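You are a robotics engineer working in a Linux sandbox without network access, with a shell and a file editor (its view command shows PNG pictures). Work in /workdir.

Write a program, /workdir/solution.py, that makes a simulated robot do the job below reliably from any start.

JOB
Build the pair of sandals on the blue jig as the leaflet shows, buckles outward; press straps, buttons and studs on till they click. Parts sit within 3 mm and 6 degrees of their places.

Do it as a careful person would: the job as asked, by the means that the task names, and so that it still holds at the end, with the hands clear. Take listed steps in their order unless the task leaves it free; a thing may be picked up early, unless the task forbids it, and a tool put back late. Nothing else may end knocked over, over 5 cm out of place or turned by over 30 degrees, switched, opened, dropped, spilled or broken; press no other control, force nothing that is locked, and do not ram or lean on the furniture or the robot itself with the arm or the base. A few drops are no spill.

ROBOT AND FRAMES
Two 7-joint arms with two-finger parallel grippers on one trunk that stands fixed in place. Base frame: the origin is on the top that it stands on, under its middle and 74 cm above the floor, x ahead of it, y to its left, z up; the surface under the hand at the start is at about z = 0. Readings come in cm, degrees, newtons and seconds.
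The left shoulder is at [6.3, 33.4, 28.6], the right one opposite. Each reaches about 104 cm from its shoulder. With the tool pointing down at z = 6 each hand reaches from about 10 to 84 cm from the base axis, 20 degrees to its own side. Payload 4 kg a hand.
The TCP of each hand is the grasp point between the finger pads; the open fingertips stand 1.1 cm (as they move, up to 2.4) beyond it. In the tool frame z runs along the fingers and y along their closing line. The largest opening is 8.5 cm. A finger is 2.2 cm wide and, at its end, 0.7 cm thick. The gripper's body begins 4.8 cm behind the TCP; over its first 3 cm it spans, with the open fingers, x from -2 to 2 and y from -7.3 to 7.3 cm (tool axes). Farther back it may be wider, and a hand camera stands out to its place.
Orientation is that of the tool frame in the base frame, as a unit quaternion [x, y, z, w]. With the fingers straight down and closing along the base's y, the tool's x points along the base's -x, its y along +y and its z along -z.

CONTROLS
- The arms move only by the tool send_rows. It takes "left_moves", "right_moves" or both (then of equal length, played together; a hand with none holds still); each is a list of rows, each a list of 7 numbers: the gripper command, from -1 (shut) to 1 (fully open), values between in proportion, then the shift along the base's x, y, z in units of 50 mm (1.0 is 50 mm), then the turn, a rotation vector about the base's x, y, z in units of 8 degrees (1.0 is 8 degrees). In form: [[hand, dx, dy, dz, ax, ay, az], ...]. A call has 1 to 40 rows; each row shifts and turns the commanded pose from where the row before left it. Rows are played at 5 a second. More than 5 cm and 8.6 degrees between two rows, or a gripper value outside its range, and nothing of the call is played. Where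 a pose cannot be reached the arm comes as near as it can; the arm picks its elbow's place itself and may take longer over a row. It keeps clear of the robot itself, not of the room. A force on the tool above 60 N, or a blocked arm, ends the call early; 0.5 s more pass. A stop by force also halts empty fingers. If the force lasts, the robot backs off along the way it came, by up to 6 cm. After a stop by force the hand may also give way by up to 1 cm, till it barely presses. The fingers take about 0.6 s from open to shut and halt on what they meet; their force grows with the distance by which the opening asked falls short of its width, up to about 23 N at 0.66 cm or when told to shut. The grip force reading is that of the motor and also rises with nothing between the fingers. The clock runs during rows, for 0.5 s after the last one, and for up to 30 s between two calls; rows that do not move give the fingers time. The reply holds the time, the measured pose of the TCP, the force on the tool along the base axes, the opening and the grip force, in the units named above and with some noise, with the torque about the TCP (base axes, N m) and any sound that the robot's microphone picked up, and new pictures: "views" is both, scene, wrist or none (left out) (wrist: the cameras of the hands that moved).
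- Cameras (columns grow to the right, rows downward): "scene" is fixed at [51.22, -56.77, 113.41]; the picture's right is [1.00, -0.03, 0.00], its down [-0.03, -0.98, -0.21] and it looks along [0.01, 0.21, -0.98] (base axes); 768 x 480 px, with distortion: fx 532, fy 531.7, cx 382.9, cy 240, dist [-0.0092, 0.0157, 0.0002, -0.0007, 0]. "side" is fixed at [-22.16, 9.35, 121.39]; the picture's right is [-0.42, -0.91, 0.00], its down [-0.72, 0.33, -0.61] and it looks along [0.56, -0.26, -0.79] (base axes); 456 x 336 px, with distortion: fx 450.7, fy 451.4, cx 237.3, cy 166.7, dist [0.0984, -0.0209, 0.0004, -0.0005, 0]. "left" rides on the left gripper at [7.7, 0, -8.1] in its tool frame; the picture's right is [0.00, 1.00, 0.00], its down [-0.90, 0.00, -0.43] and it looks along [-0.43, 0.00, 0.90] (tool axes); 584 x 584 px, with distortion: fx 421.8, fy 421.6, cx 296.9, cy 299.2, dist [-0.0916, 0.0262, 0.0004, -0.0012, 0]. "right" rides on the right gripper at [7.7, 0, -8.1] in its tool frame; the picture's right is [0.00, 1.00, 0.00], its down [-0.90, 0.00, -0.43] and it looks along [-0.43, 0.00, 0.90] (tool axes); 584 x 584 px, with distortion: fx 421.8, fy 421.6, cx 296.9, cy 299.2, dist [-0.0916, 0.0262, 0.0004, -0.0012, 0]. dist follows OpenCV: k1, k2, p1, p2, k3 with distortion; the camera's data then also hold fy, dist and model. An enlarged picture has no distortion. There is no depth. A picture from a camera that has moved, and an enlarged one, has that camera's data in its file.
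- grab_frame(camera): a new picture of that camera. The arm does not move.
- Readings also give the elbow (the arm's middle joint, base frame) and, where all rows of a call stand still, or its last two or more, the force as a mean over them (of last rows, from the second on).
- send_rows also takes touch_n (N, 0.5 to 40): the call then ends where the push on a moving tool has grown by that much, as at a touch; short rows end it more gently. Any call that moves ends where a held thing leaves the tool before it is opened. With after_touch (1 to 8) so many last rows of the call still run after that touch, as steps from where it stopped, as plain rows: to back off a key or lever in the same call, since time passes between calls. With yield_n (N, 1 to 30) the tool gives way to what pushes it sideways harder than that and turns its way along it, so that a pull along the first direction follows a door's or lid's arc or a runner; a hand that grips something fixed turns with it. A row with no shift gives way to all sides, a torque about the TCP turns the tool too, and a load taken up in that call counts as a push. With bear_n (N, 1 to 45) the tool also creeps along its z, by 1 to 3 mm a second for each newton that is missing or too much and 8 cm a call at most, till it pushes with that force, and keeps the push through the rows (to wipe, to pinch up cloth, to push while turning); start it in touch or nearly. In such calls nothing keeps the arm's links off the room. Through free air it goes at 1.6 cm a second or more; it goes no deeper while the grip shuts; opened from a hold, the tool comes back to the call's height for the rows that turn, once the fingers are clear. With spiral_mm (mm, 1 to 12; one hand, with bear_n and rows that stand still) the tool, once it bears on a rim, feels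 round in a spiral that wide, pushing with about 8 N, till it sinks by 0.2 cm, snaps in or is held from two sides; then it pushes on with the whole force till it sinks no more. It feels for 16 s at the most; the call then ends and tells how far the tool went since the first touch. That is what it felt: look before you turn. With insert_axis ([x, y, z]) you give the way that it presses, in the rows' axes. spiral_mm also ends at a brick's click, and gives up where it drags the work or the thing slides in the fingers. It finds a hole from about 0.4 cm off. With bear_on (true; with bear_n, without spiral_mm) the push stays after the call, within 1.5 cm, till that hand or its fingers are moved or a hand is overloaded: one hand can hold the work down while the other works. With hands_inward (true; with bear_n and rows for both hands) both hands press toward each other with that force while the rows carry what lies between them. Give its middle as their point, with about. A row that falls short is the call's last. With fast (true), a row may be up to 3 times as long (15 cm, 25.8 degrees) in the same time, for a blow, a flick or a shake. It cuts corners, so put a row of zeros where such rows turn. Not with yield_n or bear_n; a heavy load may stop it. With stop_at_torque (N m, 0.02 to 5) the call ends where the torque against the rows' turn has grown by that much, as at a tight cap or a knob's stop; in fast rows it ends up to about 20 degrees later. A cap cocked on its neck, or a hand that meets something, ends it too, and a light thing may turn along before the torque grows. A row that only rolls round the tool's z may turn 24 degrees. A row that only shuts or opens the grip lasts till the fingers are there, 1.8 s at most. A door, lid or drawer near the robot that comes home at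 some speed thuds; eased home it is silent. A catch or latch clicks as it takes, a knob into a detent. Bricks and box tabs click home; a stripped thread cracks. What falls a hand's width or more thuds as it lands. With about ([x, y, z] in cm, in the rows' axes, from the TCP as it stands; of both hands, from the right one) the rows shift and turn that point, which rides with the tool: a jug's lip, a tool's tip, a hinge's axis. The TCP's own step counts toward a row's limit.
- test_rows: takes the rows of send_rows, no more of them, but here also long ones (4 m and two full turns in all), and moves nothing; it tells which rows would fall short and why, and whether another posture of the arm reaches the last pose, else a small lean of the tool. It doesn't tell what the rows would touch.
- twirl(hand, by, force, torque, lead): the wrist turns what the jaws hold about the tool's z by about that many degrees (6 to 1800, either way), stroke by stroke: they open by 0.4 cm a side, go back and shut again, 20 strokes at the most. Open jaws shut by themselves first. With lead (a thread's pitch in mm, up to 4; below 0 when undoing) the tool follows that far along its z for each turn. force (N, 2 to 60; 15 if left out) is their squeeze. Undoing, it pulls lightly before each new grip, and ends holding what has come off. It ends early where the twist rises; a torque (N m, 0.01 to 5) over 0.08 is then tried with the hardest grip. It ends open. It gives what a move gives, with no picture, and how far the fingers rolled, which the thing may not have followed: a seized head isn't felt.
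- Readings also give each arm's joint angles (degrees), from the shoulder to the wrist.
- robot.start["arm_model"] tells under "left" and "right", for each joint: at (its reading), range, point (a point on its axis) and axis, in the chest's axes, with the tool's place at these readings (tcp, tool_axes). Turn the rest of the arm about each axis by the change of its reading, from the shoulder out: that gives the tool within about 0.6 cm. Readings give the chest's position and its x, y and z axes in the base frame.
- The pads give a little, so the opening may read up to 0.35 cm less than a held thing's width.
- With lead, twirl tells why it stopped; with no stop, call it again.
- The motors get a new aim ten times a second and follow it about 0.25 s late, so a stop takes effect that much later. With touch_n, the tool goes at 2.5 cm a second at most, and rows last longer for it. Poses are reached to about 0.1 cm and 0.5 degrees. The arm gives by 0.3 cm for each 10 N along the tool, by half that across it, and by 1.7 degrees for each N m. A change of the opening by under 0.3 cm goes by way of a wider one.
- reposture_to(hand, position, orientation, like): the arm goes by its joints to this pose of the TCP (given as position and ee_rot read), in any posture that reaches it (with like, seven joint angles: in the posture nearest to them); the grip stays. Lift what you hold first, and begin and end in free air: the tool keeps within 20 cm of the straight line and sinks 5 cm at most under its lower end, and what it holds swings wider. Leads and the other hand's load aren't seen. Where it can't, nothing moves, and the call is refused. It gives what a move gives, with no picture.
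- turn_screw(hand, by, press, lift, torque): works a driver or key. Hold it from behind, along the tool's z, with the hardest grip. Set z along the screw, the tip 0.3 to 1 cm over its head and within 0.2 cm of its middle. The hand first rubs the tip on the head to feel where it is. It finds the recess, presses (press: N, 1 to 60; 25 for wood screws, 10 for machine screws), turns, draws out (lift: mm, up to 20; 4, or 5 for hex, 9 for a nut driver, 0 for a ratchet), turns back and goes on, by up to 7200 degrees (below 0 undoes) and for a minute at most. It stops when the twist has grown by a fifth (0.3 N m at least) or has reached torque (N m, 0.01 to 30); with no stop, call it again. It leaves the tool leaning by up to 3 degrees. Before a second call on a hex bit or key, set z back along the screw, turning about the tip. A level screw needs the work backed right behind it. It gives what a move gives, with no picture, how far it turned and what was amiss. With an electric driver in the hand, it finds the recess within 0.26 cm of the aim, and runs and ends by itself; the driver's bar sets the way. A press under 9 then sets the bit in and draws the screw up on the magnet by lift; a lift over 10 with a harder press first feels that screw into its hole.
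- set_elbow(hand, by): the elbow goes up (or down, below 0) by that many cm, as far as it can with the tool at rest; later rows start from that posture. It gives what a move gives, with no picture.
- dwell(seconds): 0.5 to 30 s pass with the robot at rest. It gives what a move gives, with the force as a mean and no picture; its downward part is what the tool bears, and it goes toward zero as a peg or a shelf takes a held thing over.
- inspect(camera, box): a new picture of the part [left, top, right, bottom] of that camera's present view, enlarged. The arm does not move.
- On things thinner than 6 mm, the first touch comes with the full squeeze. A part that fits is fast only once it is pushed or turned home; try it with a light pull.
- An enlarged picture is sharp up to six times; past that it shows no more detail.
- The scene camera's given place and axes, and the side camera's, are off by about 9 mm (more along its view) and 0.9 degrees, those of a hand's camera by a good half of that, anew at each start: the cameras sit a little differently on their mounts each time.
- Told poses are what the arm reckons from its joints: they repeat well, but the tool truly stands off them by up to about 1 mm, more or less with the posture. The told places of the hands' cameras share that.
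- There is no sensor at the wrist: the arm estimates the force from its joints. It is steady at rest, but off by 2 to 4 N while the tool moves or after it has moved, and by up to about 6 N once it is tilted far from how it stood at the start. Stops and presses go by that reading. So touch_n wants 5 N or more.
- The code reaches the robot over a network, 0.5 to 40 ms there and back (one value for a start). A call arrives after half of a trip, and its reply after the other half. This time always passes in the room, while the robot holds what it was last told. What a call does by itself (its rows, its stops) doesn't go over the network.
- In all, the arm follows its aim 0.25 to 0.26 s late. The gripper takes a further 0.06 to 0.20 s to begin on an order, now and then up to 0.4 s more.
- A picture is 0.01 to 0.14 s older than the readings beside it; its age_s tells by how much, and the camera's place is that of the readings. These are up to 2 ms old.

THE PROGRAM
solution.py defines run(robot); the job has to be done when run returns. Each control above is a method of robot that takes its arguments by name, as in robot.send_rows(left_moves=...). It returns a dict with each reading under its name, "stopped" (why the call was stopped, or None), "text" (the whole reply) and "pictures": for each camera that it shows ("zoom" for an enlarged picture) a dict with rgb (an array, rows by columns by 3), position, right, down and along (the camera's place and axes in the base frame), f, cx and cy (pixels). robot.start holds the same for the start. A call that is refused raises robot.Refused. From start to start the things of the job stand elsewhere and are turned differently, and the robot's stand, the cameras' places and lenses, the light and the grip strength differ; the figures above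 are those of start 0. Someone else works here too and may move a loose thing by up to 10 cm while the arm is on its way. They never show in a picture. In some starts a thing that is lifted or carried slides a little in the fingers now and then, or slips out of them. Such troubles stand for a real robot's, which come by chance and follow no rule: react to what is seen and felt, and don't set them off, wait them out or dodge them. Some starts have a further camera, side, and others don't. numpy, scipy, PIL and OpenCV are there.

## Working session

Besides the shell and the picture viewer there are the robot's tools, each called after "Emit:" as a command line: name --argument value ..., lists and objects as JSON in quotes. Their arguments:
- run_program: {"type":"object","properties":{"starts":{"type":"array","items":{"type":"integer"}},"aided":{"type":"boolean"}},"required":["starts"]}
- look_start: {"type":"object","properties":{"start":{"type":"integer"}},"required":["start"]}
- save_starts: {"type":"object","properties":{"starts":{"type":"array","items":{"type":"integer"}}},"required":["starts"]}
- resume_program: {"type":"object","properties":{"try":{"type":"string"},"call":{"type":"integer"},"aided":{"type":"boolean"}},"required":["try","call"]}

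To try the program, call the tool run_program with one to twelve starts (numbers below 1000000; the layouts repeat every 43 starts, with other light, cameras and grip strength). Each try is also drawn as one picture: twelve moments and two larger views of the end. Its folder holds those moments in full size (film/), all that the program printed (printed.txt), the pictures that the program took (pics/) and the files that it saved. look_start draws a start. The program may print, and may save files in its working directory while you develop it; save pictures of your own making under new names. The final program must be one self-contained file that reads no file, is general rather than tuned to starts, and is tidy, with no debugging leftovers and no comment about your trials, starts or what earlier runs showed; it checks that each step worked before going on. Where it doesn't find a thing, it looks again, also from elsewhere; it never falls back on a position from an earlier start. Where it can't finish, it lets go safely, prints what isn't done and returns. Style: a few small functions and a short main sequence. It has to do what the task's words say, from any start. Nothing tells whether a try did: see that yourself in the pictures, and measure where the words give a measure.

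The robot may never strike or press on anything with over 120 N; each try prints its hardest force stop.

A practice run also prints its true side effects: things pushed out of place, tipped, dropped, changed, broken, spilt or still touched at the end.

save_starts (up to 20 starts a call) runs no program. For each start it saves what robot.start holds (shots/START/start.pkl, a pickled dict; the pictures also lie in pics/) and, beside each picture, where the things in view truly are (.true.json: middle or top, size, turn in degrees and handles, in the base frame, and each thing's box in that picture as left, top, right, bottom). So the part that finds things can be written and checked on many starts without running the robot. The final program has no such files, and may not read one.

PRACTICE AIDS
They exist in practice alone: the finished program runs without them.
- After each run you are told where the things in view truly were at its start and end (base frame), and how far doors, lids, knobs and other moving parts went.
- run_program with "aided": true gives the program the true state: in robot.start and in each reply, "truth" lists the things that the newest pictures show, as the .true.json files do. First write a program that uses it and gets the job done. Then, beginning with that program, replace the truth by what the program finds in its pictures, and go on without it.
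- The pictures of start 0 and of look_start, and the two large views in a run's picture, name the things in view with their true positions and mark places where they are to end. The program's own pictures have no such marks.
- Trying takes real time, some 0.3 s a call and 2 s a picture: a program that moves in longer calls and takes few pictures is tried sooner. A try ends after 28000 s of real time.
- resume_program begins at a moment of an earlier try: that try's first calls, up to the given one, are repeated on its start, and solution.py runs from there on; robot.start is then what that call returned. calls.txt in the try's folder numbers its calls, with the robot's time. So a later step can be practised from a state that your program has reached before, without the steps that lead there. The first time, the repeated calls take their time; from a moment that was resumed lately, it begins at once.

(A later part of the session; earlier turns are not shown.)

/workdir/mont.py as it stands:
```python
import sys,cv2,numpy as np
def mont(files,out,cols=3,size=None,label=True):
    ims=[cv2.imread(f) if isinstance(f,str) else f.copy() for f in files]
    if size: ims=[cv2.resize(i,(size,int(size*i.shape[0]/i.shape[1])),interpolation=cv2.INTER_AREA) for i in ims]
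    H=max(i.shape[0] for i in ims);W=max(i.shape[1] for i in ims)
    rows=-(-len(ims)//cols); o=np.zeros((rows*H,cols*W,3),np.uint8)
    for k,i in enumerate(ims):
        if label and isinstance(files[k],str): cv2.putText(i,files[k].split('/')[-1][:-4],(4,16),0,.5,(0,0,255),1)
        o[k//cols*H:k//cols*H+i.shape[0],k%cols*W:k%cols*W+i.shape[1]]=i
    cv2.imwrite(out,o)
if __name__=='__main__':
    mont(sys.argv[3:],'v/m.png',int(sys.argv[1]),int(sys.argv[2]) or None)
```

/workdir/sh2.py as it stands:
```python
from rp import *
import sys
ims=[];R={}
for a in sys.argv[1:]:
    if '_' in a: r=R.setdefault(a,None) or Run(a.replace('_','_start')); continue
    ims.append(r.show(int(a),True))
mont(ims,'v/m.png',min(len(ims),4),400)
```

```bash
cd /workdir && cat rp.py; cat runs/033_start107/printed.txt | tail -20; cat runs/033_start107/log.txt | cut -c1-200 | tail -40; python3 sh2.py 033_107 3 5 7 9 11 14 16 18 20 22 24 26 28 31 33 35 37 39 41
```

```text
import os,pickle,glob,cv2,numpy as np,io,contextlib
import solution as S
from solution import *
from mont import mont
class Stop(BaseException): pass
class Replay:
    replay=1
    class Refused(Exception): pass
    def __init__(s,name,upto=1e9):
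        s.start,s.log=pickle.load(open(glob.glob(f'runs/{name}/log.pkl')[0],'rb')); s.i=0; s.upto=upto; s.png=sorted(glob.glob(f'runs/{name}/pics/*zoom.png'),key=lambda f:int(f.split('/')[-1].split('_')[0]))
    def __getattr__(s,name):
        def call(**kw):
            if s.i>=min(len(s.log),s.upto): raise Stop
            n,k,r=s.log[s.i]; s.i+=1
            if n!=name: print('DIVERGED at',s.i,n,name); raise Stop
            if isinstance(r,str): raise s.Refused(r)
            return dict(r,pictures={c:dict(p,rgb=cv2.imread(s.png.pop(0))[...,::-1].copy() if s.png else cv2.imdecode(p['rgb'],1)) for c,p in r['pictures'].items()})
        return call
def replay(name,upto=1e9,quiet=True):
    S.NPIC[0]=0
    with contextlib.redirect_stdout(io.StringIO()) if quiet else contextlib.nullcontext():
        try: S.run(Replay(name,upto))
        except Stop: pass
def img(v): return np.clip(v.rgb[...,::-1]*255,0,255).astype(np.uint8).copy()
def draw(im,v,th,col=(0,255,0),label=None,others=()):
    for u in v.project(Sight(v,th.shape.colour,others).contour(th)[0]): cv2.circle(im,tuple(np.round(u).astype(int).tolist()),0 if v.scale(th.centre)<25 else 1,col,-1)
    if label: cv2.putText(im,label,tuple((v.project(th.centre)+[-20,-10]).astype(int).tolist()),0,.4,(0,255,255))
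    return im
def truth(s):
    import reach; return reach.truth(s)

from types import SimpleNamespace as NS
NAME={s.name:s for s in PARTS+[JIG]+list(OVERTURNED.values())+[v for v in vars(S).values() if isinstance(v,Shape)]}
def up(t): return Thing(NAME[t[0]],t[1],t[2])
class Run:
    def __init__(s,name):
        s.dir=glob.glob(f'runs/{name}')[0]; s.start,s.log=pickle.load(open(s.dir+'/log.pkl','rb')); V,s.fits,s.mounts=pickle.load(open(s.dir+'/fits.pkl','rb')); s.V={v['n']:v for v in V}
        s.off={h:np.array(s.start[h+'_position'])-origin(View(s.start['pictures'][h]).tool) for h in s.mounts}
        if os.path.exists(s.dir+'/m2.pkl'): s.mounts=pickle.load(open(s.dir+'/m2.pkl','rb'))
    def view(s,n):
        v=s.V[n]; p=s.log[n-1][2]['pictures']['zoom']
        w=View(dict(p,rgb=cv2.imdecode(p['rgb'],1)),NS(name=v['arm'],gap=v['gap'],gains=v['gains'],mount=s.mounts[v['arm']],reading=lambda k:next(np.array(q[v['arm']+'_'+k]) for a,_,q in s.log[:n-1][::-1] if a!='inspect' and not isinstance(q,str)))); w.n=n; return w
    def sights(s,f): return [Sight(s.view(n),NAME[f['a'][0]].colour,[up(t) for t in o if t[0] in NAME]) for n,o in f['sights']]
    def show(s,n,prior=False,crop=1):
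        v=s.view(n); im=img(v); k=0
        for f in s.fits:
            if f['n']!=n: continue
            si=s.sights(f)[-1]
            for th,col in ((f['a'],(0,0,255)),(f['b'],[(0,255,0),(255,0,0)][k%2]))[not prior:]:
                for u in v.project(si.contour(up(th))[0]): cv2.circle(im,tuple(np.round(u).astype(int).tolist()),1,col,-1)
            k+=1; cv2.putText(im,'%s %s %.2f'%(f['who'],f['b'][0],f['b'][2]),(60,20*k),0,.65,(0,255,255),2)
        cv2.putText(im,str(n),(2,20),0,.65,(0,255,255),2)
        return im
if __name__=='__main__':
    import sys
    r=Run(sys.argv[1]); ns=list(map(int,sys.argv[2:])); mont([r.show(n,True) for n in ns],'v/m.png',min(len(ns),4),400 if len(ns)>2 else 584)
Not done, since the left camera cannot make out the jig. Still to be mounted: all parts.
END sim 81 real 128 cpu 7 pics 20
   #15 t19 repo r p[ 17.34 -28.32  39.6 ] F[ 0. -1.  1.] gap 8.53 [  31  -12   -2  104    5  108 -152] 
   #17 t23 repo r p[ 31.18 -20.89  19.66] F[-1. -3.  0.] gap 8.53 [  55   21    0  117   28   70 -130] 
   #19 t26 repo r p[ 45.25 -29.99  19.68] F[ 1. -2.  1.] gap 8.53 [   9   44    3   73    3   99 -155] 
   #21 t30 repo r p[ 33.51 -38.35   8.99] F[-1.  1.  1.] gap 8.53 [ -38   26    0  133  -42   38 -161] 
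   #23 t40 repo r p[ 32.24 -33.32  10.71] F[-1. -0.  1.] gap 8.53 [ -2  17  -3 133   4  33  26] 
   #25 t45 repo r p[ 40.34 -33.64  21.96] F[-0. -2.  1.] gap 8.53 [-7 23 -1 97 -5 77 95] 
   #27 t48 repo r p[ 39.49 -32.32   8.92] F[-0. -1.  1.] gap 8.53 [  4  40  -3 101   7  65 136] 
  fit #18 fit_jig jig [-0.1  -0.14  0.19] [0. 0. 0.] 0.98
  fit #18 fit_jig jig [-0.01 -0.    0.05] [0.1 0.4 0. ] 0.99
  fit #20 fit_jig jig [-0.06 -0.03  0.19] [ 0. -0.  0.] 0.99
  fit #20 fit_jig jig [ 0.   -0.    0.02] [ 0.4 -0.  -0. ] 0.99
  fit #22 fit_jig jig [-0.02 -0.15  0.29] [-0.  -0.  -0.1] 0.88
  fit #22 fit_jig jig [-0.01  0.    0.01] [-0.  -0.5 -0. ] 0.98
  fit #24 fit_jig jig [0.05 0.05 0.24] [-0.  0. -0.] 0.96
  fit #24 fit_jig jig [0.01 0.03 0.  ] [-0.3  0.2 -0.1] 0.98
  fit #26 fit_jig jig [0.   0.04 0.22] [-0. -0. -0.] 0.98
  fit #26 fit_jig jig [ 0.    0.   -0.02] [-0.2 -0.1 -0. ] 0.98
  fit #28 fit_jig jig [-0.2  -0.03  0.22] [ 0. -0.  0.] 0.96
  fit #28 fit_jig jig [ 0.   -0.   -0.03] [ 0.  -0.3  0. ] 0.98
   #29 t52 repo r p[ 26.62 -57.56  54.74] F[ 0.  0. -1.] gap 8.53 [-44   0   7  62   0 110 136] 
   #30 t54 repo l p[ 34.72 -25.86  21.99] F[-0. -0. -1.] gap 8.53 [ 57  44   0  61 -16  66 131] 
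   #32 t58 repo l p[ 33.54 -20.22  19.44] F[ 1. -0. -2.] gap 8.53 [ 51  30   0 102 -54  28  83] 
   #34 t66 repo l p[ 31.48 -30.78  10.39] F[-0. -1. -0.] gap 8.53 [ 66  55   0  56  -6  59 -65] 
   #36 t72 repo l p[ 33.52 -34.11  10.67] F[ 0. -0. -1.] gap 8.53 [  68   70    3   23   -4   84 -156] 
   #38 t74 repo l p[ 31.04 -28.98  22.72] F[-1. -1.  0.] gap 8.53 [  72   48    2   48    5   76 -133] 
   #40 t76 repo l p[ 29.18 -31.73   9.78] F[ 1. -1. -2.] gap 8.53 [  76   52    1   67   15   47 -116] 
  fit #31 fit_jig jig [ 0.  0. -0.] [0. 0. 0.] 0.00
  fit #31 fit_jig jig [0. 0. 0.] [0. 0. 0.] 0.00
  fit #33 fit_jig jig [-1.22 -0.22 -0.14] [-0.   0.   0.2] 0.00
  fit #33 fit_jig jig [-0.01 -0.   -0.  ] [-0.  0.  0.] 0.00
  fit #35 fit_jig jig [ 0.1  -0.12  0.01] [ 0. -0. -0.] 0.00
  fit #35 fit_jig jig [ 0. -0.  0.] [ 0. -0. -0.] 0.00
  fit #37 fit_jig jig [0.23 0.27 0.08] [ 0. -0. -0.] 0.01
  fit #37 fit_jig jig [-0.01 -0.    0.01] [ 0. -0. -0.] 0.01
  fit #39 fit_jig jig [ 0.15 -0.14  0.01] [ 0.  -0.  -0.1] 0.01
  fit #39 fit_jig jig [-0.    0.07  0.01] [-0. -0.  0.] 0.01
  fit #41 fit_jig jig [ 0.08 -0.77 -0.33] [-0.  0.  0.] 0.02
  fit #41 fit_jig jig [ 0.01  0.   -0.01] [-0.  0.  0.] 0.02
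Not done, since the left camera cannot make out the jig. Still to be mounted: all parts.
   #42 t81 repo l p[37.3  26.35 54.77] F[ 0. -1. -0.] gap 8.53 [  15    0    3   62    0  110 -116] Traceback (most recent call last):
  File "/workdir/sh2.py", line 6, in <module>
    ims.append(r.show(int(a),True))
               ~~~~~~^^^^^^^^^^^^^
  File "/workdir/rp.py", line 45, in show
    v=s.view(n); im=img(v); k=0
  File "/workdir/rp.py", line 41, in view
    v=s.V[n]; p=s.log[n-1][2]['pictures']['zoom']
      ~~~^^^
KeyError: 5
```

```bash
cd /workdir && python3 sh2.py 033_107 18 20 31 33 35 37 39 41; cat src/b_vision.py
```

```text
# ---------------------------------------------------------------- seeing

CAMERA_MOUNT = frame((7.7, 0, -8.1), -25.5 * Y) @ frame(turn=90 * Z)
ON_TABLE, ANYHOW = (2, 2, 0, 0, 0, 20), (1, 1, 1, 15, 15, 15)
HUES = {'pink': (312, 358), 'amber': (20, 72), 'green': (95, 152),
        'teal': (156, 188), 'blue': (192, 230), 'purple': (248, 316)}


def sample(image, pixels):
    """The image's values at these pixels; NaN outside of it."""
    grid = pixels.reshape(len(pixels), -1, 2).astype(np.float32)
    values = cv2.remap(image, grid, None, cv2.INTER_LINEAR, borderValue=np.nan)
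    return values.reshape(pixels.shape[:-1] + image.shape[2:])


def paint(image, pixels, value):
    hull = cv2.convexHull(np.clip(16 * pixels, -3e5, 3e5).round().astype(np.int32))
    cv2.fillConvexPoly(image, hull, float(value), shift=4)


def bulges(mask, scale):
    """The round swellings of a mask that are about as large as a button, even where they touch something larger."""
    depth = cv2.distanceTransform(mask, cv2.DIST_L2, cv2.DIST_MASK_PRECISE)
    peaks = depth >= cv2.dilate(depth, np.ones((2 * int(scale / 8) + 1,) * 2))
    discs = np.zeros_like(mask)
    for row, column in np.argwhere(peaks & (depth > 0.5 * scale) & (depth < 1.4 * scale)).tolist():
        cv2.circle(discs, (column, row), int(depth[row, column]), 1, -1)
    return discs


def colour_gains(rgb):
    """Factors that make the table grey."""
    pixels = rgb[::4, ::4].reshape(-1, 3) + 1.0
    pixels = pixels[(pixels.max(1) > 70) & (pixels.max(1) < 240)]
    dullness = pixels.min(1) / pixels.max(1)
    grey = np.median(unit(pixels[dullness >= np.median(dullness)]), axis=0)
    return grey.mean() / grey


class View:
    """An undistorted picture, the pose of its camera and the fingers that stand before it."""

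    def __init__(self, picture, arm=None):
        rgb = np.asarray(picture['rgb'])
        self.gains = arm.gains if arm and arm.gains is not None else colour_gains(rgb)
        self.rgb = cv2.GaussianBlur((rgb * self.gains / 255).astype(np.float32), (0, 0), 0.8)
        self.focal = picture['f']
        self.middle = np.array([picture['cx'], picture['cy']]) - 0.5
        axes = np.array([picture['right'], picture['down'], picture['along']], float).T
        self.tool = frame(picture['position'], turn_of(axes)) @ inv(CAMERA_MOUNT)
        if arm:
            self.tool[:3, 3] = arm.reading('position')
        self.fingers = [apply(self.tool, piece) for piece in finger_blocks(arm.gap)] if arm else []
        self.arm, self.channels = arm, {}

    @property
    def pose(self):
        return self.tool @ (self.arm.mount if self.arm else CAMERA_MOUNT)

    def project(self, points):
        local = apply(inv(self.pose), points)
        return self.middle + self.focal * local[..., :2] / np.maximum(local[..., 2:], 0.5)

    def on_level(self, pixels, height):
        rays = np.insert((pixels - self.middle) / self.focal, 2, 1, axis=-1) @ self.pose[:3, :3].T
        return origin(self.pose) + rays * (height - self.pose[2, 3]) / np.minimum(rays[..., 2:], -0.01)

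    def scale(self, point):
        """Pixels to the cm at this point."""
        return self.focal / max(apply(inv(self.pose), point)[2], 1)

    def blank(self, value=0):
        return np.full(self.rgb.shape[:2], value, np.float32)

    def channel(self, colour):
        """How much each pixel has this colour, from 0 to 1."""
        if colour not in self.channels:
            hue, saturation, value = cv2.split(cv2.cvtColor(self.rgb, cv2.COLOR_RGB2HSV))
            if colour == 'white':
                share = value * np.clip(1.1 - 2 * saturation, 0, 1)
                share = np.clip(share / np.percentile(share, 99.7), 0, 1)
            else:
                low, high = HUES[colour]
                off = abs((hue - (low + high) / 2 + 180) % 360 - 180) - (high - low) / 2
                share = (np.clip(0.5 - off / 8, 0, 1) * np.clip((saturation - 0.08) / 0.55, 0, 1)
                         * np.clip(saturation * value / 0.06 - 0.5, 0, 1))
            self.channels[colour] = share.astype(np.float32)
        return self.channels[colour]


class Sight:
    """A view in one colour, with what the fingers and the other things hide in it."""

    def __init__(self, view, colour, others=()):
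        self.view, self.colour, self.image = view, colour, view.channel(colour)
        self.height, self.alike = view.blank(-9), view.blank()
        pieces = [(apply(thing.pose, solid), thing.shape.colour) for thing in others for solid in thing.shape.solids]
        for piece, tint in sorted(pieces, key=lambda entry: entry[0][:, 2].max()):
            pixels = view.project(piece)
            paint(self.height, pixels, piece[:, 2].max())
            paint(self.alike, pixels, tint == colour)
        for finger in view.fingers:
            paint(self.height, view.project(finger), 99)
        self.height, self.alike = (cv2.dilate(image, np.ones((7, 7))) for image in (self.height, self.alike))

    def rim_points(self, thing):
        rims = thing.shape.rims
        points, outward = apply(thing.pose, rims[:, :3]), rims[:, 3:6] @ thing.pose[:3, :3].T
        wall_shows = ((origin(self.view.pose) - points) * outward).sum(1) > 0
        points = points - np.outer(rims[:, 6] * wall_shows, thing.pose[:3, 2])
        ahead = points + 0.01 * np.cross(outward, thing.pose[:3, 2] * thing.shape.lie[2, 2])
        return points, unit(self.view.project(ahead) - self.view.project(points))[:, ::-1] * [1, -1]

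    def silhouette_points(self, thing):
        own, points, normals = self.view.blank(-99), [], []
        spacing = max(1.5, 0.08 * self.view.scale(thing.centre))
        for piece in sorted((apply(thing.pose, solid) for solid in thing.shape.solids), key=lambda p: p[:, 2].max()):
            pixels = self.view.project(piece)
            paint(own, pixels, piece[:, 2].max())
            ring = cv2.convexHull(pixels.astype(np.float32), returnPoints=False)[:, 0]
            ring = np.r_[ring, ring[0]]
            sides = np.diff(pixels[ring], axis=0)
            run = np.r_[0, np.cumsum(norm(sides, axis=1))]
            index, part = np.divmod(np.interp(np.arange(0, run[-1], spacing), run, np.arange(len(run))), 1)
            index, part = index.astype(int), part[:, None]
            points.append(piece[ring[index]] * (1 - part) + piece[ring[index + 1]] * part)
            normals.append(unit(sides[index])[:, ::-1] * [1, -1])
        points, normals = np.vstack(points), np.vstack(normals)
        outer = sample(own - self.height, self.view.project(points) + 1.5 * normals) < -0.01
        return points[outer], normals[outer]

    def contour(self, thing):
        """The points of the thing's outline that should show, and their normals in the picture."""
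        points, normals = self.silhouette_points(thing) if thing.shape.rims is None else self.rim_points(thing)
        if len(points) == 0:
            return points, normals
        pixels = self.view.project(points) + 2 * normals
        shows = (sample(self.height, pixels) < points[:, 2] + 0.1) & (sample(self.alike, pixels) < 0.5)
        return points[shows], normals[shows]

    def edges(self, thing, reach):
        """Outline points, for each the plane from the camera through the nearest edge, and if there is one."""
        points, normals = self.contour(thing)
        if len(points) == 0:
            return points, points, np.zeros(0, bool)
        view = self.view
        reach = max(reach * view.scale(thing.centre), 3)
        step = max(reach / 20, 0.7)
        offsets = step * np.arange(-22, 23)
        pixels = view.project(points)
        profiles = sample(self.image, pixels[:, None] + normals[:, None] * offsets[:, None])
        fall = np.nan_to_num(-gaussian_filter1d(profiles, max(1, 1.3 / step), order=1)) * max(1, 1.5 / step)
        peaks = (fall[:, 1:-1] >= fall[:, :-2]) & (fall[:, 1:-1] > fall[:, 2:]) & (abs(offsets[1:-1]) <= reach)
        merit = np.minimum(fall[:, 1:-1], 0.12) * (peaks & (fall[:, 1:-1] > 0.03)) / (1 + 2 * (offsets[1:-1] / reach) ** 2)
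        rows, best = np.arange(len(points)), merit.argmax(1) + 1
        before, at, after = (fall[rows, best + k] for k in (-1, 0, 1))
        shift = offsets[best] + step * np.clip((before - after) / (2 * (before - 2 * at + after) - 1e-9), -1, 1)
        found = (pixels + normals * shift[:, None] - view.middle) / view.focal
        planes = unit(np.c_[normals, -(normals * found).sum(1)]) @ view.pose[:3, :3].T
        return points, planes, merit.max(1) > 0

    def support(self, thing):
        """The share of the thing's outline at which the picture has an edge."""
        tolerance = max(0.05, 1.0 / self.view.scale(thing.centre))
        points, planes, found = self.edges(thing, 2 * tolerance)
        near = abs(((points - origin(self.view.pose)) * planes).sum(1)) < tolerance
        return (found & near).sum() / max(len(points), 12)

    def masks(self):
        """Ways to pick out the pixels of the colour that no known thing explains."""
        light = self.view.rgb.max(2)
        enough = 0.78 if self.colour == 'white' else np.where(light > 0.82, 0.2, 0.38)      # glare bleaches colours
        faint = np.uint8((light > 0.28) & (self.alike < 0.5) & (self.height < 99) & (self.image > enough))
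        if self.colour in ('amber', 'green'):       # wood, cloth and felt have these too
            scale = self.view.scale(self.view.on_level(np.array(faint.shape) / 2, 1))
            return [faint, faint & (self.image > 0.85), bulges(faint, scale)]
        return [faint]

    def blobs(self, *masks):
        """The patches in these masks, or else in all: mask, middle pixel and area in cm²."""
        for mask in masks or self.masks():
            count, labels, stats, middles = cv2.connectedComponentsWithStats(mask)
            for k in range(1, count):
                area = stats[k, cv2.CC_STAT_AREA] / self.view.scale(self.view.on_level(middles[k], 1)) ** 2
                if area > 0.6 and stats[k, cv2.CC_STAT_AREA] > 25:
                    yield (labels == k).astype(np.float32), middles[k], area


def fit(thing, sights, slack, reach, axes=np.eye(4)):
    """The thing, moved till its outline lies on the edges in the pictures.

    slack tells how far it is likely to be off: along the given axes, then about them.
    A seventh unknown lets the outline swell or shrink a little, as light and colour make it seem to.
    """
    pivot = frame(thing.centre, turn_of(axes))
    start, twist = inv(pivot) @ thing.pose, np.zeros(7)
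    stiffness = 1 / (np.r_[slack, 0.03] + 1e-4) ** 2
    for span in np.geomspace(reach, 0.1, 6):
        normal, pull = np.diag(stiffness), -stiffness * twist
        for sight in sights:
            points, planes, found = sight.edges(thing, span)
            misses = ((points - origin(sight.view.pose)) * planes).sum(1) + twist[6]
            levers = np.radians(np.cross(points - thing.centre, planes))
            slopes = np.c_[planes @ axes[:3, :3], levers @ axes[:3, :3], np.ones(len(points))]
            blur = max(span / 3, 0.7 / sight.view.scale(thing.centre))
            weights = found / (1 + (misses / blur) ** 2) * 3e4 / max(len(points), 30)
            normal += slopes.T * weights @ slopes
            pull -= slopes.T * weights @ misses
        twist += np.linalg.solve(normal, pull)
        thing = replace(thing, pose=pivot @ frame(twist[:3], twist[3:6]) @ start)
    return replace(thing, support=min(sight.support(thing) for sight in sights))


def fit_both(thing, sights, slack, reach):
    """A fit to several views, whose support allows for small errors in the cameras' places."""
    thing = fit(thing, sights, slack, reach)
    return replace(thing, support=min(fit(thing, [sight], (0.05, 0.05, 0, 0, 0, 0), 0.12).support for sight in sights))


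def overlay(view, shape, lie, mask, middle):
    """The shape laid over a patch as it lies in this pose, and how well it covers the patch."""
    thing = Thing(shape, lie)
    thing.pose = frame(view.on_level(middle, thing.centre[2]) - thing.centre) @ lie
    zoom = 56 / (norm(shape.size) * view.scale(thing.centre))
    warp = np.c_[zoom * np.eye(2), 48 - zoom * middle]
    patch, stencil = cv2.warpAffine(mask, warp, (96, 96)), np.zeros((64, 64), np.float32)
    pixels = 32 + zoom * (view.project(thing.corners) - middle)
    for piece in np.split(pixels, np.cumsum([len(solid) for solid in shape.solids])[:-1]):
        paint(stencil, piece, 1)
    _, shared, _, corner = cv2.minMaxLoc(cv2.matchTemplate(patch, stencil, cv2.TM_CCORR))
    spot = view.on_level(middle + (np.array(corner) - 16) / zoom, thing.centre[2])
    return Thing(shape, frame(spot - thing.centre) @ thing.pose, shared / (patch.sum() + stencil.sum() - shared))


def best_of(things, count):
    return sorted(things, key=lambda thing: -thing.support)[:count]


def recognise(sight, shapes):
    """For each patch in a sight, the upright thing of these shapes that explains it best."""
    for mask, middle, area in sight.blobs():
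        guesses = []
        for shape in shapes:
            for level in shape.levels if 0.04 < area / norm(shape.size) ** 2 < 0.75 else ():
                turns = range(0, 180 if shape in ARCHES else shape.period, 10 if shape.period > 30 else 30)
                ring = [overlay(sight.view, shape, frame(level * Z, a * Z) @ shape.lie, mask, middle) for a in turns]
                guesses += [b for a, b, c in zip(np.roll(ring, 1), ring, np.roll(ring, -1))
                            if b.support >= max(a.support, c.support, 0.2)]
        guesses = best_of(guesses, 8)
        fits = [fit(guess, [sight], ON_TABLE, norm(guess.shape.size) / 16)
                for guess in guesses if guess.support > max(0.75 * guesses[0].support, 0.35)]
        if guesses:
            yield max(fits or guesses, key=lambda t: t.support - 0.15 * abs(t.pose[2, 3] - t.shape.levels[0]))


def crossing(views, points):
    """Where the rays from the views' cameras through these points come nearest to each other."""
    eyes = [origin(view.pose) for view in views]
    across = [np.eye(3) - np.outer(ray, ray) for ray in unit(np.subtract(points, eyes))]
    return np.linalg.lstsq(sum(across), sum(a @ eye for a, eye in zip(across, eyes)), rcond=None)[0]


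def all_lies(shape):
    """A coarse choice of the ways in which a thing may lie after a fall."""
    for tip in (0, 45, 90, 135, 180) if shape.rims is None else (0, 20):
        for spin in range(0, 180 if shape in ARCHES else shape.period, 45) if tip % 180 else [0]:
            for yaw in range(0, 360 if tip % 180 else shape.period, 20):
                yield frame(turn=yaw * Z) @ frame(turn=tip * X) @ frame(turn=spin * Z) @ shape.lie


def recognise_fallen(sights, masks, shapes):
    """Things that might explain the chief patch in a mask of each sight, however high and askew they lie."""
    views, largest = [sight.view for sight in sights], max(norm(shape.size) for shape in shapes) ** 2
    patches = [max((blob for blob in sight.blobs(mask) if blob[2] < largest), key=itemgetter(2), default=None)
               for sight, mask in zip(sights, masks)]

    def laid(thing):
        both = [overlay(view, thing.shape, thing.pose, *patch[:2]) for view, patch in zip(views, patches)]
        shift = np.clip(crossing(views, [one.centre for one in both]) - both[0].centre, -8, 8)
        return Thing(thing.shape, frame(shift) @ both[0].pose, np.mean([one.support for one in both]))

    guesses = [laid(Thing(shape, lie)) for shape in shapes if None not in patches for lie in all_lies(shape)]
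    for count, step in (24, 16), (12, 8):
        turns = step * np.vstack([np.zeros(3), np.eye(3), -np.eye(3), unit(block((-1, -1, -1), (1, 1, 1)))])
        guesses = [best_of([laid(guess.turned(turn)) for turn in turns], 1)[0] for guess in best_of(guesses, count)]
    return [fit(guess, sights, ANYHOW, norm(guess.shape.size) / 14) for guess in guesses]
```

View /workdir/v/m.png

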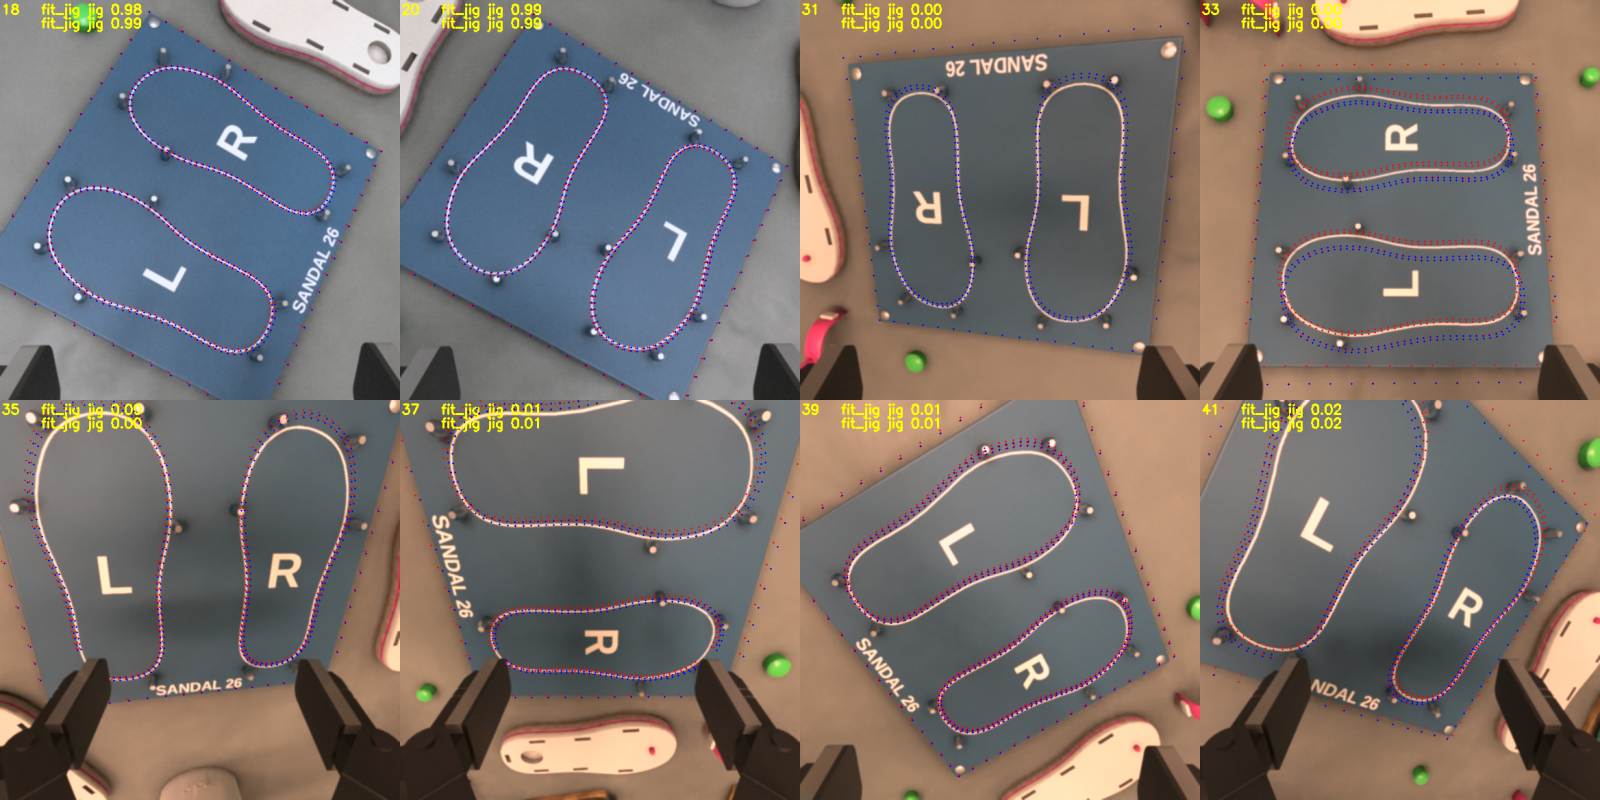

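```bash
cd /workdir && cat src/c_arm.py
```

```text
# ---------------------------------------------------------------- the arms

UPPER_ARM, FOREARM, HAND = 42.08, 31.43, 30.95
JOINT_LOW = np.array([-105, -40, -180, 8, -165, -113, -168])
JOINT_HIGH = np.array([105, 115, 180, 142, 165, 113, 168])
REST = np.array([0, 0, 0, 62, 0, 110, 0])
STAGE = np.array([25, 40, 25, 60, 20, 40, 45])      # how far the joints go at a time with a load
WIDE_OPEN = 8.5


def fingertip(gap):
    """How far the fingertips stand beyond the TCP."""
    return np.sqrt(5.75 ** 2 - (gap / 2 - 0.55) ** 2) - 3.3


def finger_blocks(gap):
    """Pads, their backing and the knuckles, in the tool frame."""
    tip, inner = fingertip(gap), gap / 2
    one = [block((-1.1, inner, tip - 3.75), (1.1, inner + 0.7, tip)),
           block((-1.1, inner + 0.3, tip - 4.2), (1.1, inner + 1.4, tip - 0.65)),
           block((-1.9, inner + 0.3, -7.8), (1.9, inner + 3.1, tip - 4.2))]
    return one + [piece * [1, -1, 1] for piece in one]


@lru_cache(maxsize=None)
def hand_points(gap):
    """Points all over the hand, in the tool frame, and the room that each wants around it."""
    body = [block((-2, -6.3, -9.5), (2, 6.3, -4.8)), block((-5.2, -3.8, -17), (4, 3.8, -8)),
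            block((6.4, -2.2, -11.3), (9.8, 2.2, -8)), block((4, -4.5, -16.3), (7.8, 4.5, -13.5))]
    inner_links = block((-1.9, -gap / 2, -4), (1.9, gap / 2, fingertip(gap) - 5))
    rows = []
    for pieces, spacing, room in ((finger_blocks(gap) + [inner_links], 1.2, 0.3), (body, 2.5, 0.8)):
        for piece in pieces:
            ticks = [np.linspace(a, b, int((b - a) / spacing) + 2) for a, b in zip(piece.min(0), piece.max(0))]
            rows += [(*point, room) for point in product(*ticks)]
    return np.array(rows)


class Arm:
    """One arm with its gripper and camera."""

    def __init__(self, robot, name):
        self.robot, self.name, self.reply = robot, name, robot.start
        side = 1 if name == 'left' else -1
        self.signs = np.array([-side, 1, side, 1, side, 1, side])
        self.shoulder = np.array([6, 33 * side, 28.57])
        self.lens = robot.start['pictures'][name]
        self.mount, self.gains = CAMERA_MOUNT, None
        self.aim, self.opening = self.tool, WIDE_OPEN       # as last commanded
        self.berth = -12 * side                             # the first joint's angle while it waits
        self.load = None                                    # the held part, in the tool frame
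        self.clicks = 0                                     # joints heard to snap, less those heard to pop

    def reading(self, key):
        return np.array(self.reply[f'{self.name}_{key}'], float)

    @property
    def tool(self):
        return frame(self.reading('position'), Rotation.from_quat(self.reading('ee_rot')).as_rotvec(degrees=True))

    @property
    def gap(self):
        return float(np.clip(self.reading('finger_gap'), 0, WIDE_OPEN))

    @property
    def joints(self):
        return self.reading('joint angles') * self.signs

    @property
    def parked(self):
        """The raised posture in which the arm waits."""
        return np.r_[self.berth, REST[1:6], np.clip(self.joints[6], -150, 150)]

    @property
    def empty(self):
        return self.gap < 0.15 or 'left the tool' in str(self.reply['stopped'])

    def posture(self, tool):
        """The joint angles for a tool pose with the elbow up, or None where it is out of reach."""
        wrist = apply(tool, -HAND * Z) - self.shoulder
        bend = np.arccos(np.clip((wrist @ wrist - UPPER_ARM ** 2 - FOREARM ** 2) / (2 * UPPER_ARM * FOREARM), -1, 1))
        pitch = np.arccos(unit(wrist)[2]) - np.arctan2(FOREARM * np.sin(bend), UPPER_ARM + FOREARM * np.cos(bend))
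        swing, pitch, bend = np.degrees([np.arctan2(wrist[1], wrist[0]), pitch, bend])
        rest = frame(turn=-(pitch + bend) * Y) @ frame(turn=-swing * Z) @ tool
        twist, nod, roll = np.degrees([np.arctan2(rest[1, 2], rest[0, 2]), np.arccos(np.clip(rest[2, 2], -1, 1)),
                                       np.arctan2(-rest[2, 1], rest[2, 0])])
        if abs(twist) > 110:
            twist, nod, roll = twist % 360 - 180, -nod, roll % 360 - 180
        joints = np.array([swing, pitch, 0, bend, twist, nod, roll])
        return joints if np.all((joints > JOINT_LOW) & (joints < JOINT_HIGH)) else None

    def skeleton(self, joints):
        """The tool pose at these joint angles, and balls (place, radius) that cover the links."""
        link, places = frame(self.shoulder), [self.shoulder * [1, 1, 0], self.shoulder]
        for k, length in enumerate((UPPER_ARM, FOREARM, HAND / 2)):
            link = link @ frame(turn=joints[2 * k] * Z) @ frame(turn=joints[2 * k + 1] * Y) @ frame(length * Z)
            places.append(origin(link))
        balls = np.vstack([np.linspace(a, b, 8) for a, b in zip(places, places[1:])])
        return link @ frame(HAND / 2 * Z, (joints[6] + 180) * Z), np.c_[balls, np.repeat([5, 6.5, 6, 5], 8)]

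    def note(self, reply, aim):
        """Take in the reply to a move; True if the move ran to its end."""
        self.reply, heard = reply, str(reply.get('heard', ''))
        arrived = not reply['stopped'] and 'out of reach' not in reply['text']
        self.aim = aim if arrived else self.tool
        self.clicks += heard.count('snap') - heard.count('pop')
        if self.load and self.empty:
            raise Setback(f'the {self.load.shape.name} slipped out of the fingers')
        return arrived

    def swing(self, joints, halvings=1):
        """Go by the joints to this posture; True if nothing stopped it."""
        tool, _ = self.skeleton(joints)
        try:
            reply = self.robot.reposture_to(
                hand=self.name, position=origin(tool).tolist(), like=(joints * self.signs).tolist(),
                orientation=Rotation.from_matrix(tool[:3, :3]).as_quat().tolist())
        except self.robot.Refused as refusal:
            if halvings == 0:
                raise Setback(f'the {self.name} arm finds no way') from refusal
            return all(self.swing(stop, halvings - 1) for stop in ((self.joints + joints) / 2, joints))
        return self.note(reply, tool)

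    def slide(self, *goals, pace=2.0, **options):
        """Go straight from one tool pose to the next, by at most pace cm a row; True if nothing stopped it."""
        steps = []
        for start, goal in zip((self.aim, *goals), goals):
            way = np.r_[origin(goal) - origin(start), turn_of(goal @ inv(start))]
            count = int(max(norm(way[:3]) / pace, norm(way[3:]) / 7)) + 1
            steps += [way / count / [5, 5, 5, 8, 8, 8]] * count
        rows = np.insert(steps + [np.zeros(6)], 0, 2 * self.opening / WIDE_OPEN - 1, axis=1).tolist()
        return all(self.note(self.robot.send_rows(**{f'{self.name}_moves': rows[k:k + 40]}, **options), goals[-1])
                   for k in range(0, len(rows), 40))

    def glide(self, joints):
        """Like swing, but slowly; in short stages, as the elbow drifts sideways during rows."""
        way = np.linspace(self.joints, joints, 2 * int((abs(joints - self.joints) / STAGE).max()) + 3)
        for halfway, stop in zip(way[1::2], way[2::2]):
            self.slide(self.skeleton(halfway)[0], self.skeleton(stop)[0])
            if self.reply['stopped'] or not self.swing(stop):
                return False
        return True

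    def lower(self, depth, touch):
        """Go slowly straight down, till the push has grown by touch newtons."""
        start = self.aim
        self.slide(raised(start, -depth), pace=0.15, touch_n=touch)
        if "row's line" in str(self.reply['stopped']):
            self.aim = raised(start, (self.tool - start)[2, 3])

    def press(self, done, limit):
        """Push down little by little till done() or the push reaches the limit, then ease off."""
        for _ in range(16):
            if done() or self.reading('contact_force')[2] > limit:
                break
            self.lower(0.09, 20)
        self.ease_off()

    def ease_off(self):
        self.slide(raised(self.aim, (self.tool - self.aim)[2, 3]))

    def open_to(self, opening):
        self.opening = min(opening, WIDE_OPEN)
        self.slide(self.aim)

    def picture(self, point, width):
        """A view from the hand's camera of about this width around a point."""
        lens, side = self.lens, len(self.lens['rgb'])
        local = apply(inv(self.tool @ self.mount), point)
        ray = local[:2] / local[2]
        middle = [lens['cx'], lens['cy']] + lens['f'] * ray * (1 + lens['dist'][0] * min(ray @ ray, 1))
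        size = int(np.clip(lens['f'] * width / local[2], side / 6, side))
        left, top = np.clip(middle - size / 2, 0, side - size).astype(int).tolist()
        reply = self.robot.inspect(camera=self.name, box=[left, top, left + size, top + size])
        view = View(reply['pictures']['zoom'], self)
        self.gains = view.gains
        return view
```

```bash
cd /workdir && cat src/z_dev.py; cat sn.py; cat why.py
```

```text
# ---- dev
import pickle, time, traceback, re
np.set_printoptions(precision=2, suppress=True, linewidth=200)
LOG=[]; T0=time.time(); NPIC=[0]
def ps(T):
    return '%s %s'%(origin(T).round(2),Rotation.from_matrix(T[:3,:3]).as_euler('ZYX',degrees=True)[::-1].round(1))
class Rec:
    def __init__(s,robot):
        s.r=robot; s.start=robot.start; s.Refused=robot.Refused; s.t=0; s.n=0
    def __getattr__(s,name):
        def call(**kw):
            s.n+=1
            if time.time()-T0>LIMIT: raise TimeoutError
            try: r=getattr(s.r,name)(**kw)
            except s.Refused as e:
                LOG.append((name,kw,str(e))); print('  REFUSED',name,str(e)[:150],np.round(kw.get('like',0))); raise
            q={k:v for k,v in r.items() if k!='pictures'}
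            q['pictures']={c:dict(p,rgb=cv2.imencode('.jpg',p['rgb'],[1,97,cv2.IMWRITE_JPEG_SAMPLING_FACTOR,cv2.IMWRITE_JPEG_SAMPLING_FACTOR_444])[1]) for c,p in (r.get('pictures') or {}).items()}
            LOG.append((name,kw,q)); s.t=r.get('time',s.t)
            if name=='inspect': NPIC[0]+=1
            elif name in('send_rows','reposture_to'):
                h=kw.get('hand') or ('left' if 'left_moves' in kw else 'right')
                extra=[l for l in r['text'].split('\n') if l and not l.startswith(('left_','right_','time','chest','truth','left joints','right joints','head pan','stops so far'))]
                print('   #%d t%.0f %s %s p%s F%s gap %.2f'%(s.n,s.t,name[:4],h[0],np.array(r[h+'_position']),np.array(r[h+'_contact_force']).round(0),r[h+'_finger_gap']),np.round(r[h+'_joint angles']).astype(int) if name[0]=='r' else '',re.sub(r'stopped in row \d+ .\w+ hand.: the force on the tool changed.*got','TOUCH',' '.join(extra))[:200])
            return r
        return call
VIEWS=[]; FITS=[]
def pk(t): return (t.shape.name,t.pose.copy(),float(t.support))
_vi=View.__init__
def _v(s,picture,arm=None):
    _vi(s,picture,arm); s.n=len(LOG)
    if arm: VIEWS.append(dict(n=s.n,arm=arm.name,gap=arm.gap,gains=s.gains))
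View.__init__=_v
_si=Sight.__init__
def _s(s,view,colour,others=(),*a,**k): _si(s,view,colour,others,*a,**k); s.others=[pk(t) for t in others if t not in POLE]
Sight.__init__=_s
_fit=fit
def fit(thing,sights,slack,reach,axes=np.eye(4)):
    out=_fit(thing,sights,slack,reach,axes); who=__import__('sys')._getframe(1).f_code.co_name
    if who not in('<listcomp>','<genexpr>','recognise','recognise_fallen','fit_both','check_load','standing_flowers'):
        FITS.append(dict(who=who,a=pk(thing),b=pk(out),sights=[(s.view.n,s.others) for s in sights],slack=slack,reach=reach,axes=axes,n=sights[-1].view.n))
        print('  fit #%d %s %s %s %.2f'%(sights[-1].view.n,who,thing.shape.name,ps(inv(thing.pose)@out.pose),out.support))
    return out
_recognise=recognise
def recognise(sight,*a,**k):
    who=__import__('sys')._getframe(1).f_code.co_name
    for t in _recognise(sight,*a,**k):
        FITS.append(dict(who='recognise',a=pk(t),b=pk(t),sights=[(sight.view.n,sight.others)],n=sight.view.n))
        yield t
SNAP=[]
def snap(tag,**k):
    b=BENCH; SNAP.append(dict(tag=tag,n=len(LOG),fix=[t.pose for t in b.fixtures[4:]],loose=[pk(t)+(t.examined,) for t in b.loose],mounted=[pk(t) for t in b.mounted],clutter=b.clutter,cloth=b.cloth,balked=[],replies=[{k:v for k,v in a.reply.items() if k!='pictures'} for a in b.arms],**k))
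def logfit(who,a,b,sights):
    FITS.extend(dict(who=who,a=pk(a),b=pk(b),sights=[(s.view.n,s.others) for s in sights[:i+1]],n=sights[i].view.n) for i in range(len(sights)))
_mo=make_out
def make_out(bench,sights,guess):
    c=time.process_time(); t=_mo(bench,sights,guess); logfit('make_out',guess,t,sights)
    print('  see #%d #%d %s (%.2f) -> %s %s %.2f cpu %.1f'%(sights[0].view.n,sights[1].view.n,guess.shape.name,guess.support,t.shape.name,ps(t.pose),t.support,time.process_time()-c)); return t
_su=shows_underside
def shows_underside(bench,t):
    u=_su(bench,t); T=[x['tilt'] for x in LOG[-1][2].get('truth') or [] if 'tilt' in x and norm(np.array(x.get('centre',[0,0,99]))-t.centre)<1]
    print('  FLIP #%d'%len(LOG),t.shape.name,u,T,'WRONG' if T and (T[0]>90)!=u else ''); return u
_fb=fit_both
def fit_both(thing,sights,*a):
    t=_fb(thing,sights,*a)
    if __import__('sys')._getframe(1).f_code.co_name=='lies_home':
        logfit('lies_home',thing,t,sights); print('  HOME #%d %s %s dz %.2f sup %.2f'%(sights[1].view.n,t.shape.name,ps(inv(thing.pose)@t.pose),(t.corners-thing.corners)[:,2].max(),t.support))
    return t
_cl=check_load
def check_load(bench,arm):
    a=arm.load; v=_cl(bench,arm); A,B=(replace(t,pose=v.tool@t.pose) for t in (a,arm.load)); ax=level_axes(v.tool)[:3,:3]
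    FITS.append(dict(who='check_load',a=pk(A),b=pk(B),sights=[(v.n,[pk(t) for t in bench.things()])],n=v.n))
    print('  load #%d %s %s %.2f'%(v.n,(B.centre-A.centre)@ax,(turn_of(B.pose@inv(A.pose))@ax).round(1),B.support)); return v
_pc=plan_carry
def plan_carry(bench,part,seat=None):
    snap('plan',part=bench.loose.index(part),seat=seat and seat.pose); c=time.process_time(); pick,put=_pc(bench,part,seat)
    if pick is None:
        print('NOPLAN',part.shape.name,ps(part.pose)); NOPLAN.append(1)
        if len(NOPLAN)>6: NOPLAN.clear(); raise KeyError
        return pick,put
    print('PLAN',part.shape.name,ps(part.pose),round(part.support,2),pick.arm.name,'tilt',round(slant(pick.low)),'cost',round(pick.cost),round(put.cost),'home' if put.seat is seat else 'RELAY '+ps(put.seat.pose),'cpu %.1f'%(time.process_time()-c)); return pick,put
_dr=drag
def drag(bench,part,a,b): print('! DRAG',part.shape.name,a.arm.name,ps(a.low),origin(b.low-a.low)); _dr(bench,part,a,b)
_in=insert
def insert(arm,seat,home):
    n=len(LOG); ok=_in(arm,seat,home); T=[l[2] for l in LOG[n:]]; h=arm.name
    print('  INS',seat.shape.name,'OK' if ok else 'MISS','#%d'%n,(np.array(T[0][h+'_position'])-origin(home))@level_axes(home)[:3,:2],' '.join('%.2f/%.0f%s'%(r[h+'_position'][2]-home[2,3],r[h+'_contact_force'][2],'<%s>'%r['heard'] if r.get('heard') else '') for r in T[1:])); return ok
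_pa=press_again
def press_again(bench,part): print('! PRESS AGAIN',part.shape.name); _pa(bench,part)
NOPLAN=[]; LIMIT=3300; SEEN=[]; DROP=0.0; SEED=1
_pu=pick_up
PEND=[]
def drop(arm,rng):
    print('! DROP',arm.load.shape.name); load=arm.load; arm.load=None; a=arm.aim
    t=frame(origin(a),rng.uniform(0,20)*heading(rng.uniform(0,360)))@frame(-origin(a))@a
    if (q:=arm.posture(t)) is not None and BENCH.clearance(arm,q)>2.5: arm.slide(t)
    arm.open_to(arm.gap+1.5); arm.load=load; arm.open_to(0)
def pick_up(bench,part,reach):
    PEND.clear(); _pu(bench,part,reach); arm=reach.arm; key=(part.shape.name,len(bench.mounted))
    if 'truth' in bench.robot.start and key not in SEEN:
        SEEN.append(key); rng=np.random.default_rng([len(SEEN),int(abs(bench.jig.centre[1])*100),SEED])
        if rng.random()<DROP*(0.6 if part.shape.rims is not None else 1):
            f=rng.uniform(-.3,1.1)
            if f<0: drop(arm,rng)
            PEND.append((min(f,1),rng))
_gl=Arm.glide
def _g(arm,joints):
    if PEND and arm.load:
        f,rng=PEND.pop(); _gl(arm,arm.joints+f*(joints-arm.joints)); drop(arm,rng)
    return _gl(arm,joints)
Arm.glide=_g
_ds=do_step
def do_step(bench,seats):
    seats=[s for s in seats if s.base.thing]
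    try: seats and _ds(bench,seats)
    except (Setback,KeyError) as e: print('Not done (dev):',[s.shape.name for s in seats if not s.thing],e)
_bi=Bench.__init__
def _b(s,robot):
    global BENCH; _bi(s,robot); BENCH=s
Bench.__init__=_b
_run=run
def run(robot):
    rec=Rec(robot); import sys; out=sys.stdout
    if type(robot).__name__!='Replay': sys.stdout=open('log.txt','w',buffering=1)
    try: _run(rec)
    except Exception: traceback.print_exc(file=__import__('sys').stdout)
    finally:
        if type(robot).__name__!='Replay':
            pickle.dump((robot.start,LOG),open('log.pkl','wb'))
        pickle.dump(SNAP,open('snap.pkl','wb'))
        pickle.dump((VIEWS,FITS,{a.name:a.mount for a in BENCH.arms}),open('fits.pkl','wb'))
        if type(robot).__name__!='Replay':
            sys.stdout=out; print(''.join([l for l in open('log.txt') if l.startswith(('Not','Trace','Setb','Both')) and 'slipped' not in l][-4:]),end='')
        print('END sim %.0f real %.0f cpu %.0f pics %d'%(rec.t,time.time()-T0,time.process_time(),NPIC[0]))
from rp import *
def restore(name,k=-1,n=None):
    d='runs/'+name.replace('_','_start'); SN=pickle.load(open(d+'/snap.pkl','rb')); s=SN[k] if n is None else [x for x in SN if x['n']>=n][0]
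    class R: Refused=KeyError; start=pickle.load(open(d+'/log.pkl','rb'))[0]
    b=Bench(R); b.fixtures+=[Thing(sh,p) for sh,p in zip((WALL,WALL,LEAFLET),s['fix'])]
    b.loose=[replace(up(t),examined=t[3]) for t in s['loose']]; b.mounted=[up(t) for t in s['mounted']]; b.jig=b.mounted[0]; b.clutter=s['clutter']; b.balked=s['balked']; b.cloth=s.get('cloth',b.cloth)
    for a,r in zip(b.arms,s['replies']): a.reply=r
    part=b.loose[s['part']]; seats=seats_of(b.jig,0)+seats_of(b.jig,1)
    for st in seats:
        if st.base.thing: st.thing=next((t for t in b.mounted if t.shape is st.shape and norm(origin(t.pose-st.pose))<1.5),None)
    seat=min((x for x in seats if x.shape is part.shape and x.base.thing),key=lambda x:norm(origin(x.pose-s['seat'])))
    return b,part,seat
from mc import *
def parts_of(b,arm,q,gap=WIDE_OPEN,load=None,ignore=()):
    tool,links=arm.skeleton(q); hand=hand_points(round(gap,1)); hand=np.c_[apply(tool,hand[:,:3]),hand[:,3]]
    if load: hand=np.vstack([hand,balls_of(Thing(load.shape,tool@load.pose))])
    balls=np.vstack([hand,links[12:]]); o=b.other(arm); it,idle=o.skeleton(o.parked); idle=np.vstack([idle,np.r_[apply(it,-8*Z),11.5]])
    r=[(room_around(hand,[t]),'h-'+t.shape.name) for t in b.fixtures]+[(room_around(links[12:],[t]),'l-'+t.shape.name) for t in b.fixtures]+[(room_around(balls+[0,0,.3,0],[t]),t.shape.name) for t in b.things(*ignore)]
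    r+=[((cdist(balls[:,:3],idle[:,:3])-idle[:,3]-balls[:,3:]).min(),'idle'),(cdist(hand[:,:3],links[:12,:3]).min()-5.8,'self'),(balls[balls[:,3]>.5,2].min()-.8,'table')]
    return '%.1f %s'%min(r)
def why(b,part):
    print(part.shape.name,ps(part.pose)); out=[]
    for arm in b.arms:
      for grip in part.shape.grips:
        for hold in holds(part,grip):
            low=part.pose@hold; q=arm.posture(low)
            if q is not None: out.append('%s g%d t%d %s%s'%(arm.name[0],grip.angle,slant(low)+.5,parts_of(b,arm,q,grip.width+PLAY,ignore=[part]),' OK' if reach_for(b,arm,part,grip,hold,1.8,[part]) else ''))
    out.sort(key=lambda s:-float(s.split()[3])); print('  ',len(out),'; '.join(out[:8]))
_r=Bench.route
def route(b,arm,goal):
    try: return _r(b,arm,goal)
    except Setback:
        print('ROUTE',arm.name,arm.joints.round(),parts_of(b,arm,arm.joints,arm.gap,arm.load),goal.round(),parts_of(b,arm,goal,arm.gap,arm.load),[a.berth for a in b.arms]); print('   ',[parts_of(b,arm,q,arm.gap,arm.load) for q in np.linspace(arm.joints,goal,8)]); raise
if "R" in sys.argv: Bench.route=route; sys.argv.remove("R")
_l=Bench.look
def look(b,point,width,distance,dislike,arms=None):
    try: return _l(b,point,width,distance,dislike,arms)
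    except Setback: print('LOOK',point,width,distance,[a.name for a in arms or []]); raise
Bench.look=look
if __name__=='__main__':
    for a in sys.argv[1:]:
        if ':' in a: k,n=a.split(':'); why(*play(int(k),n)[:2])
        else: play(int(a))
```

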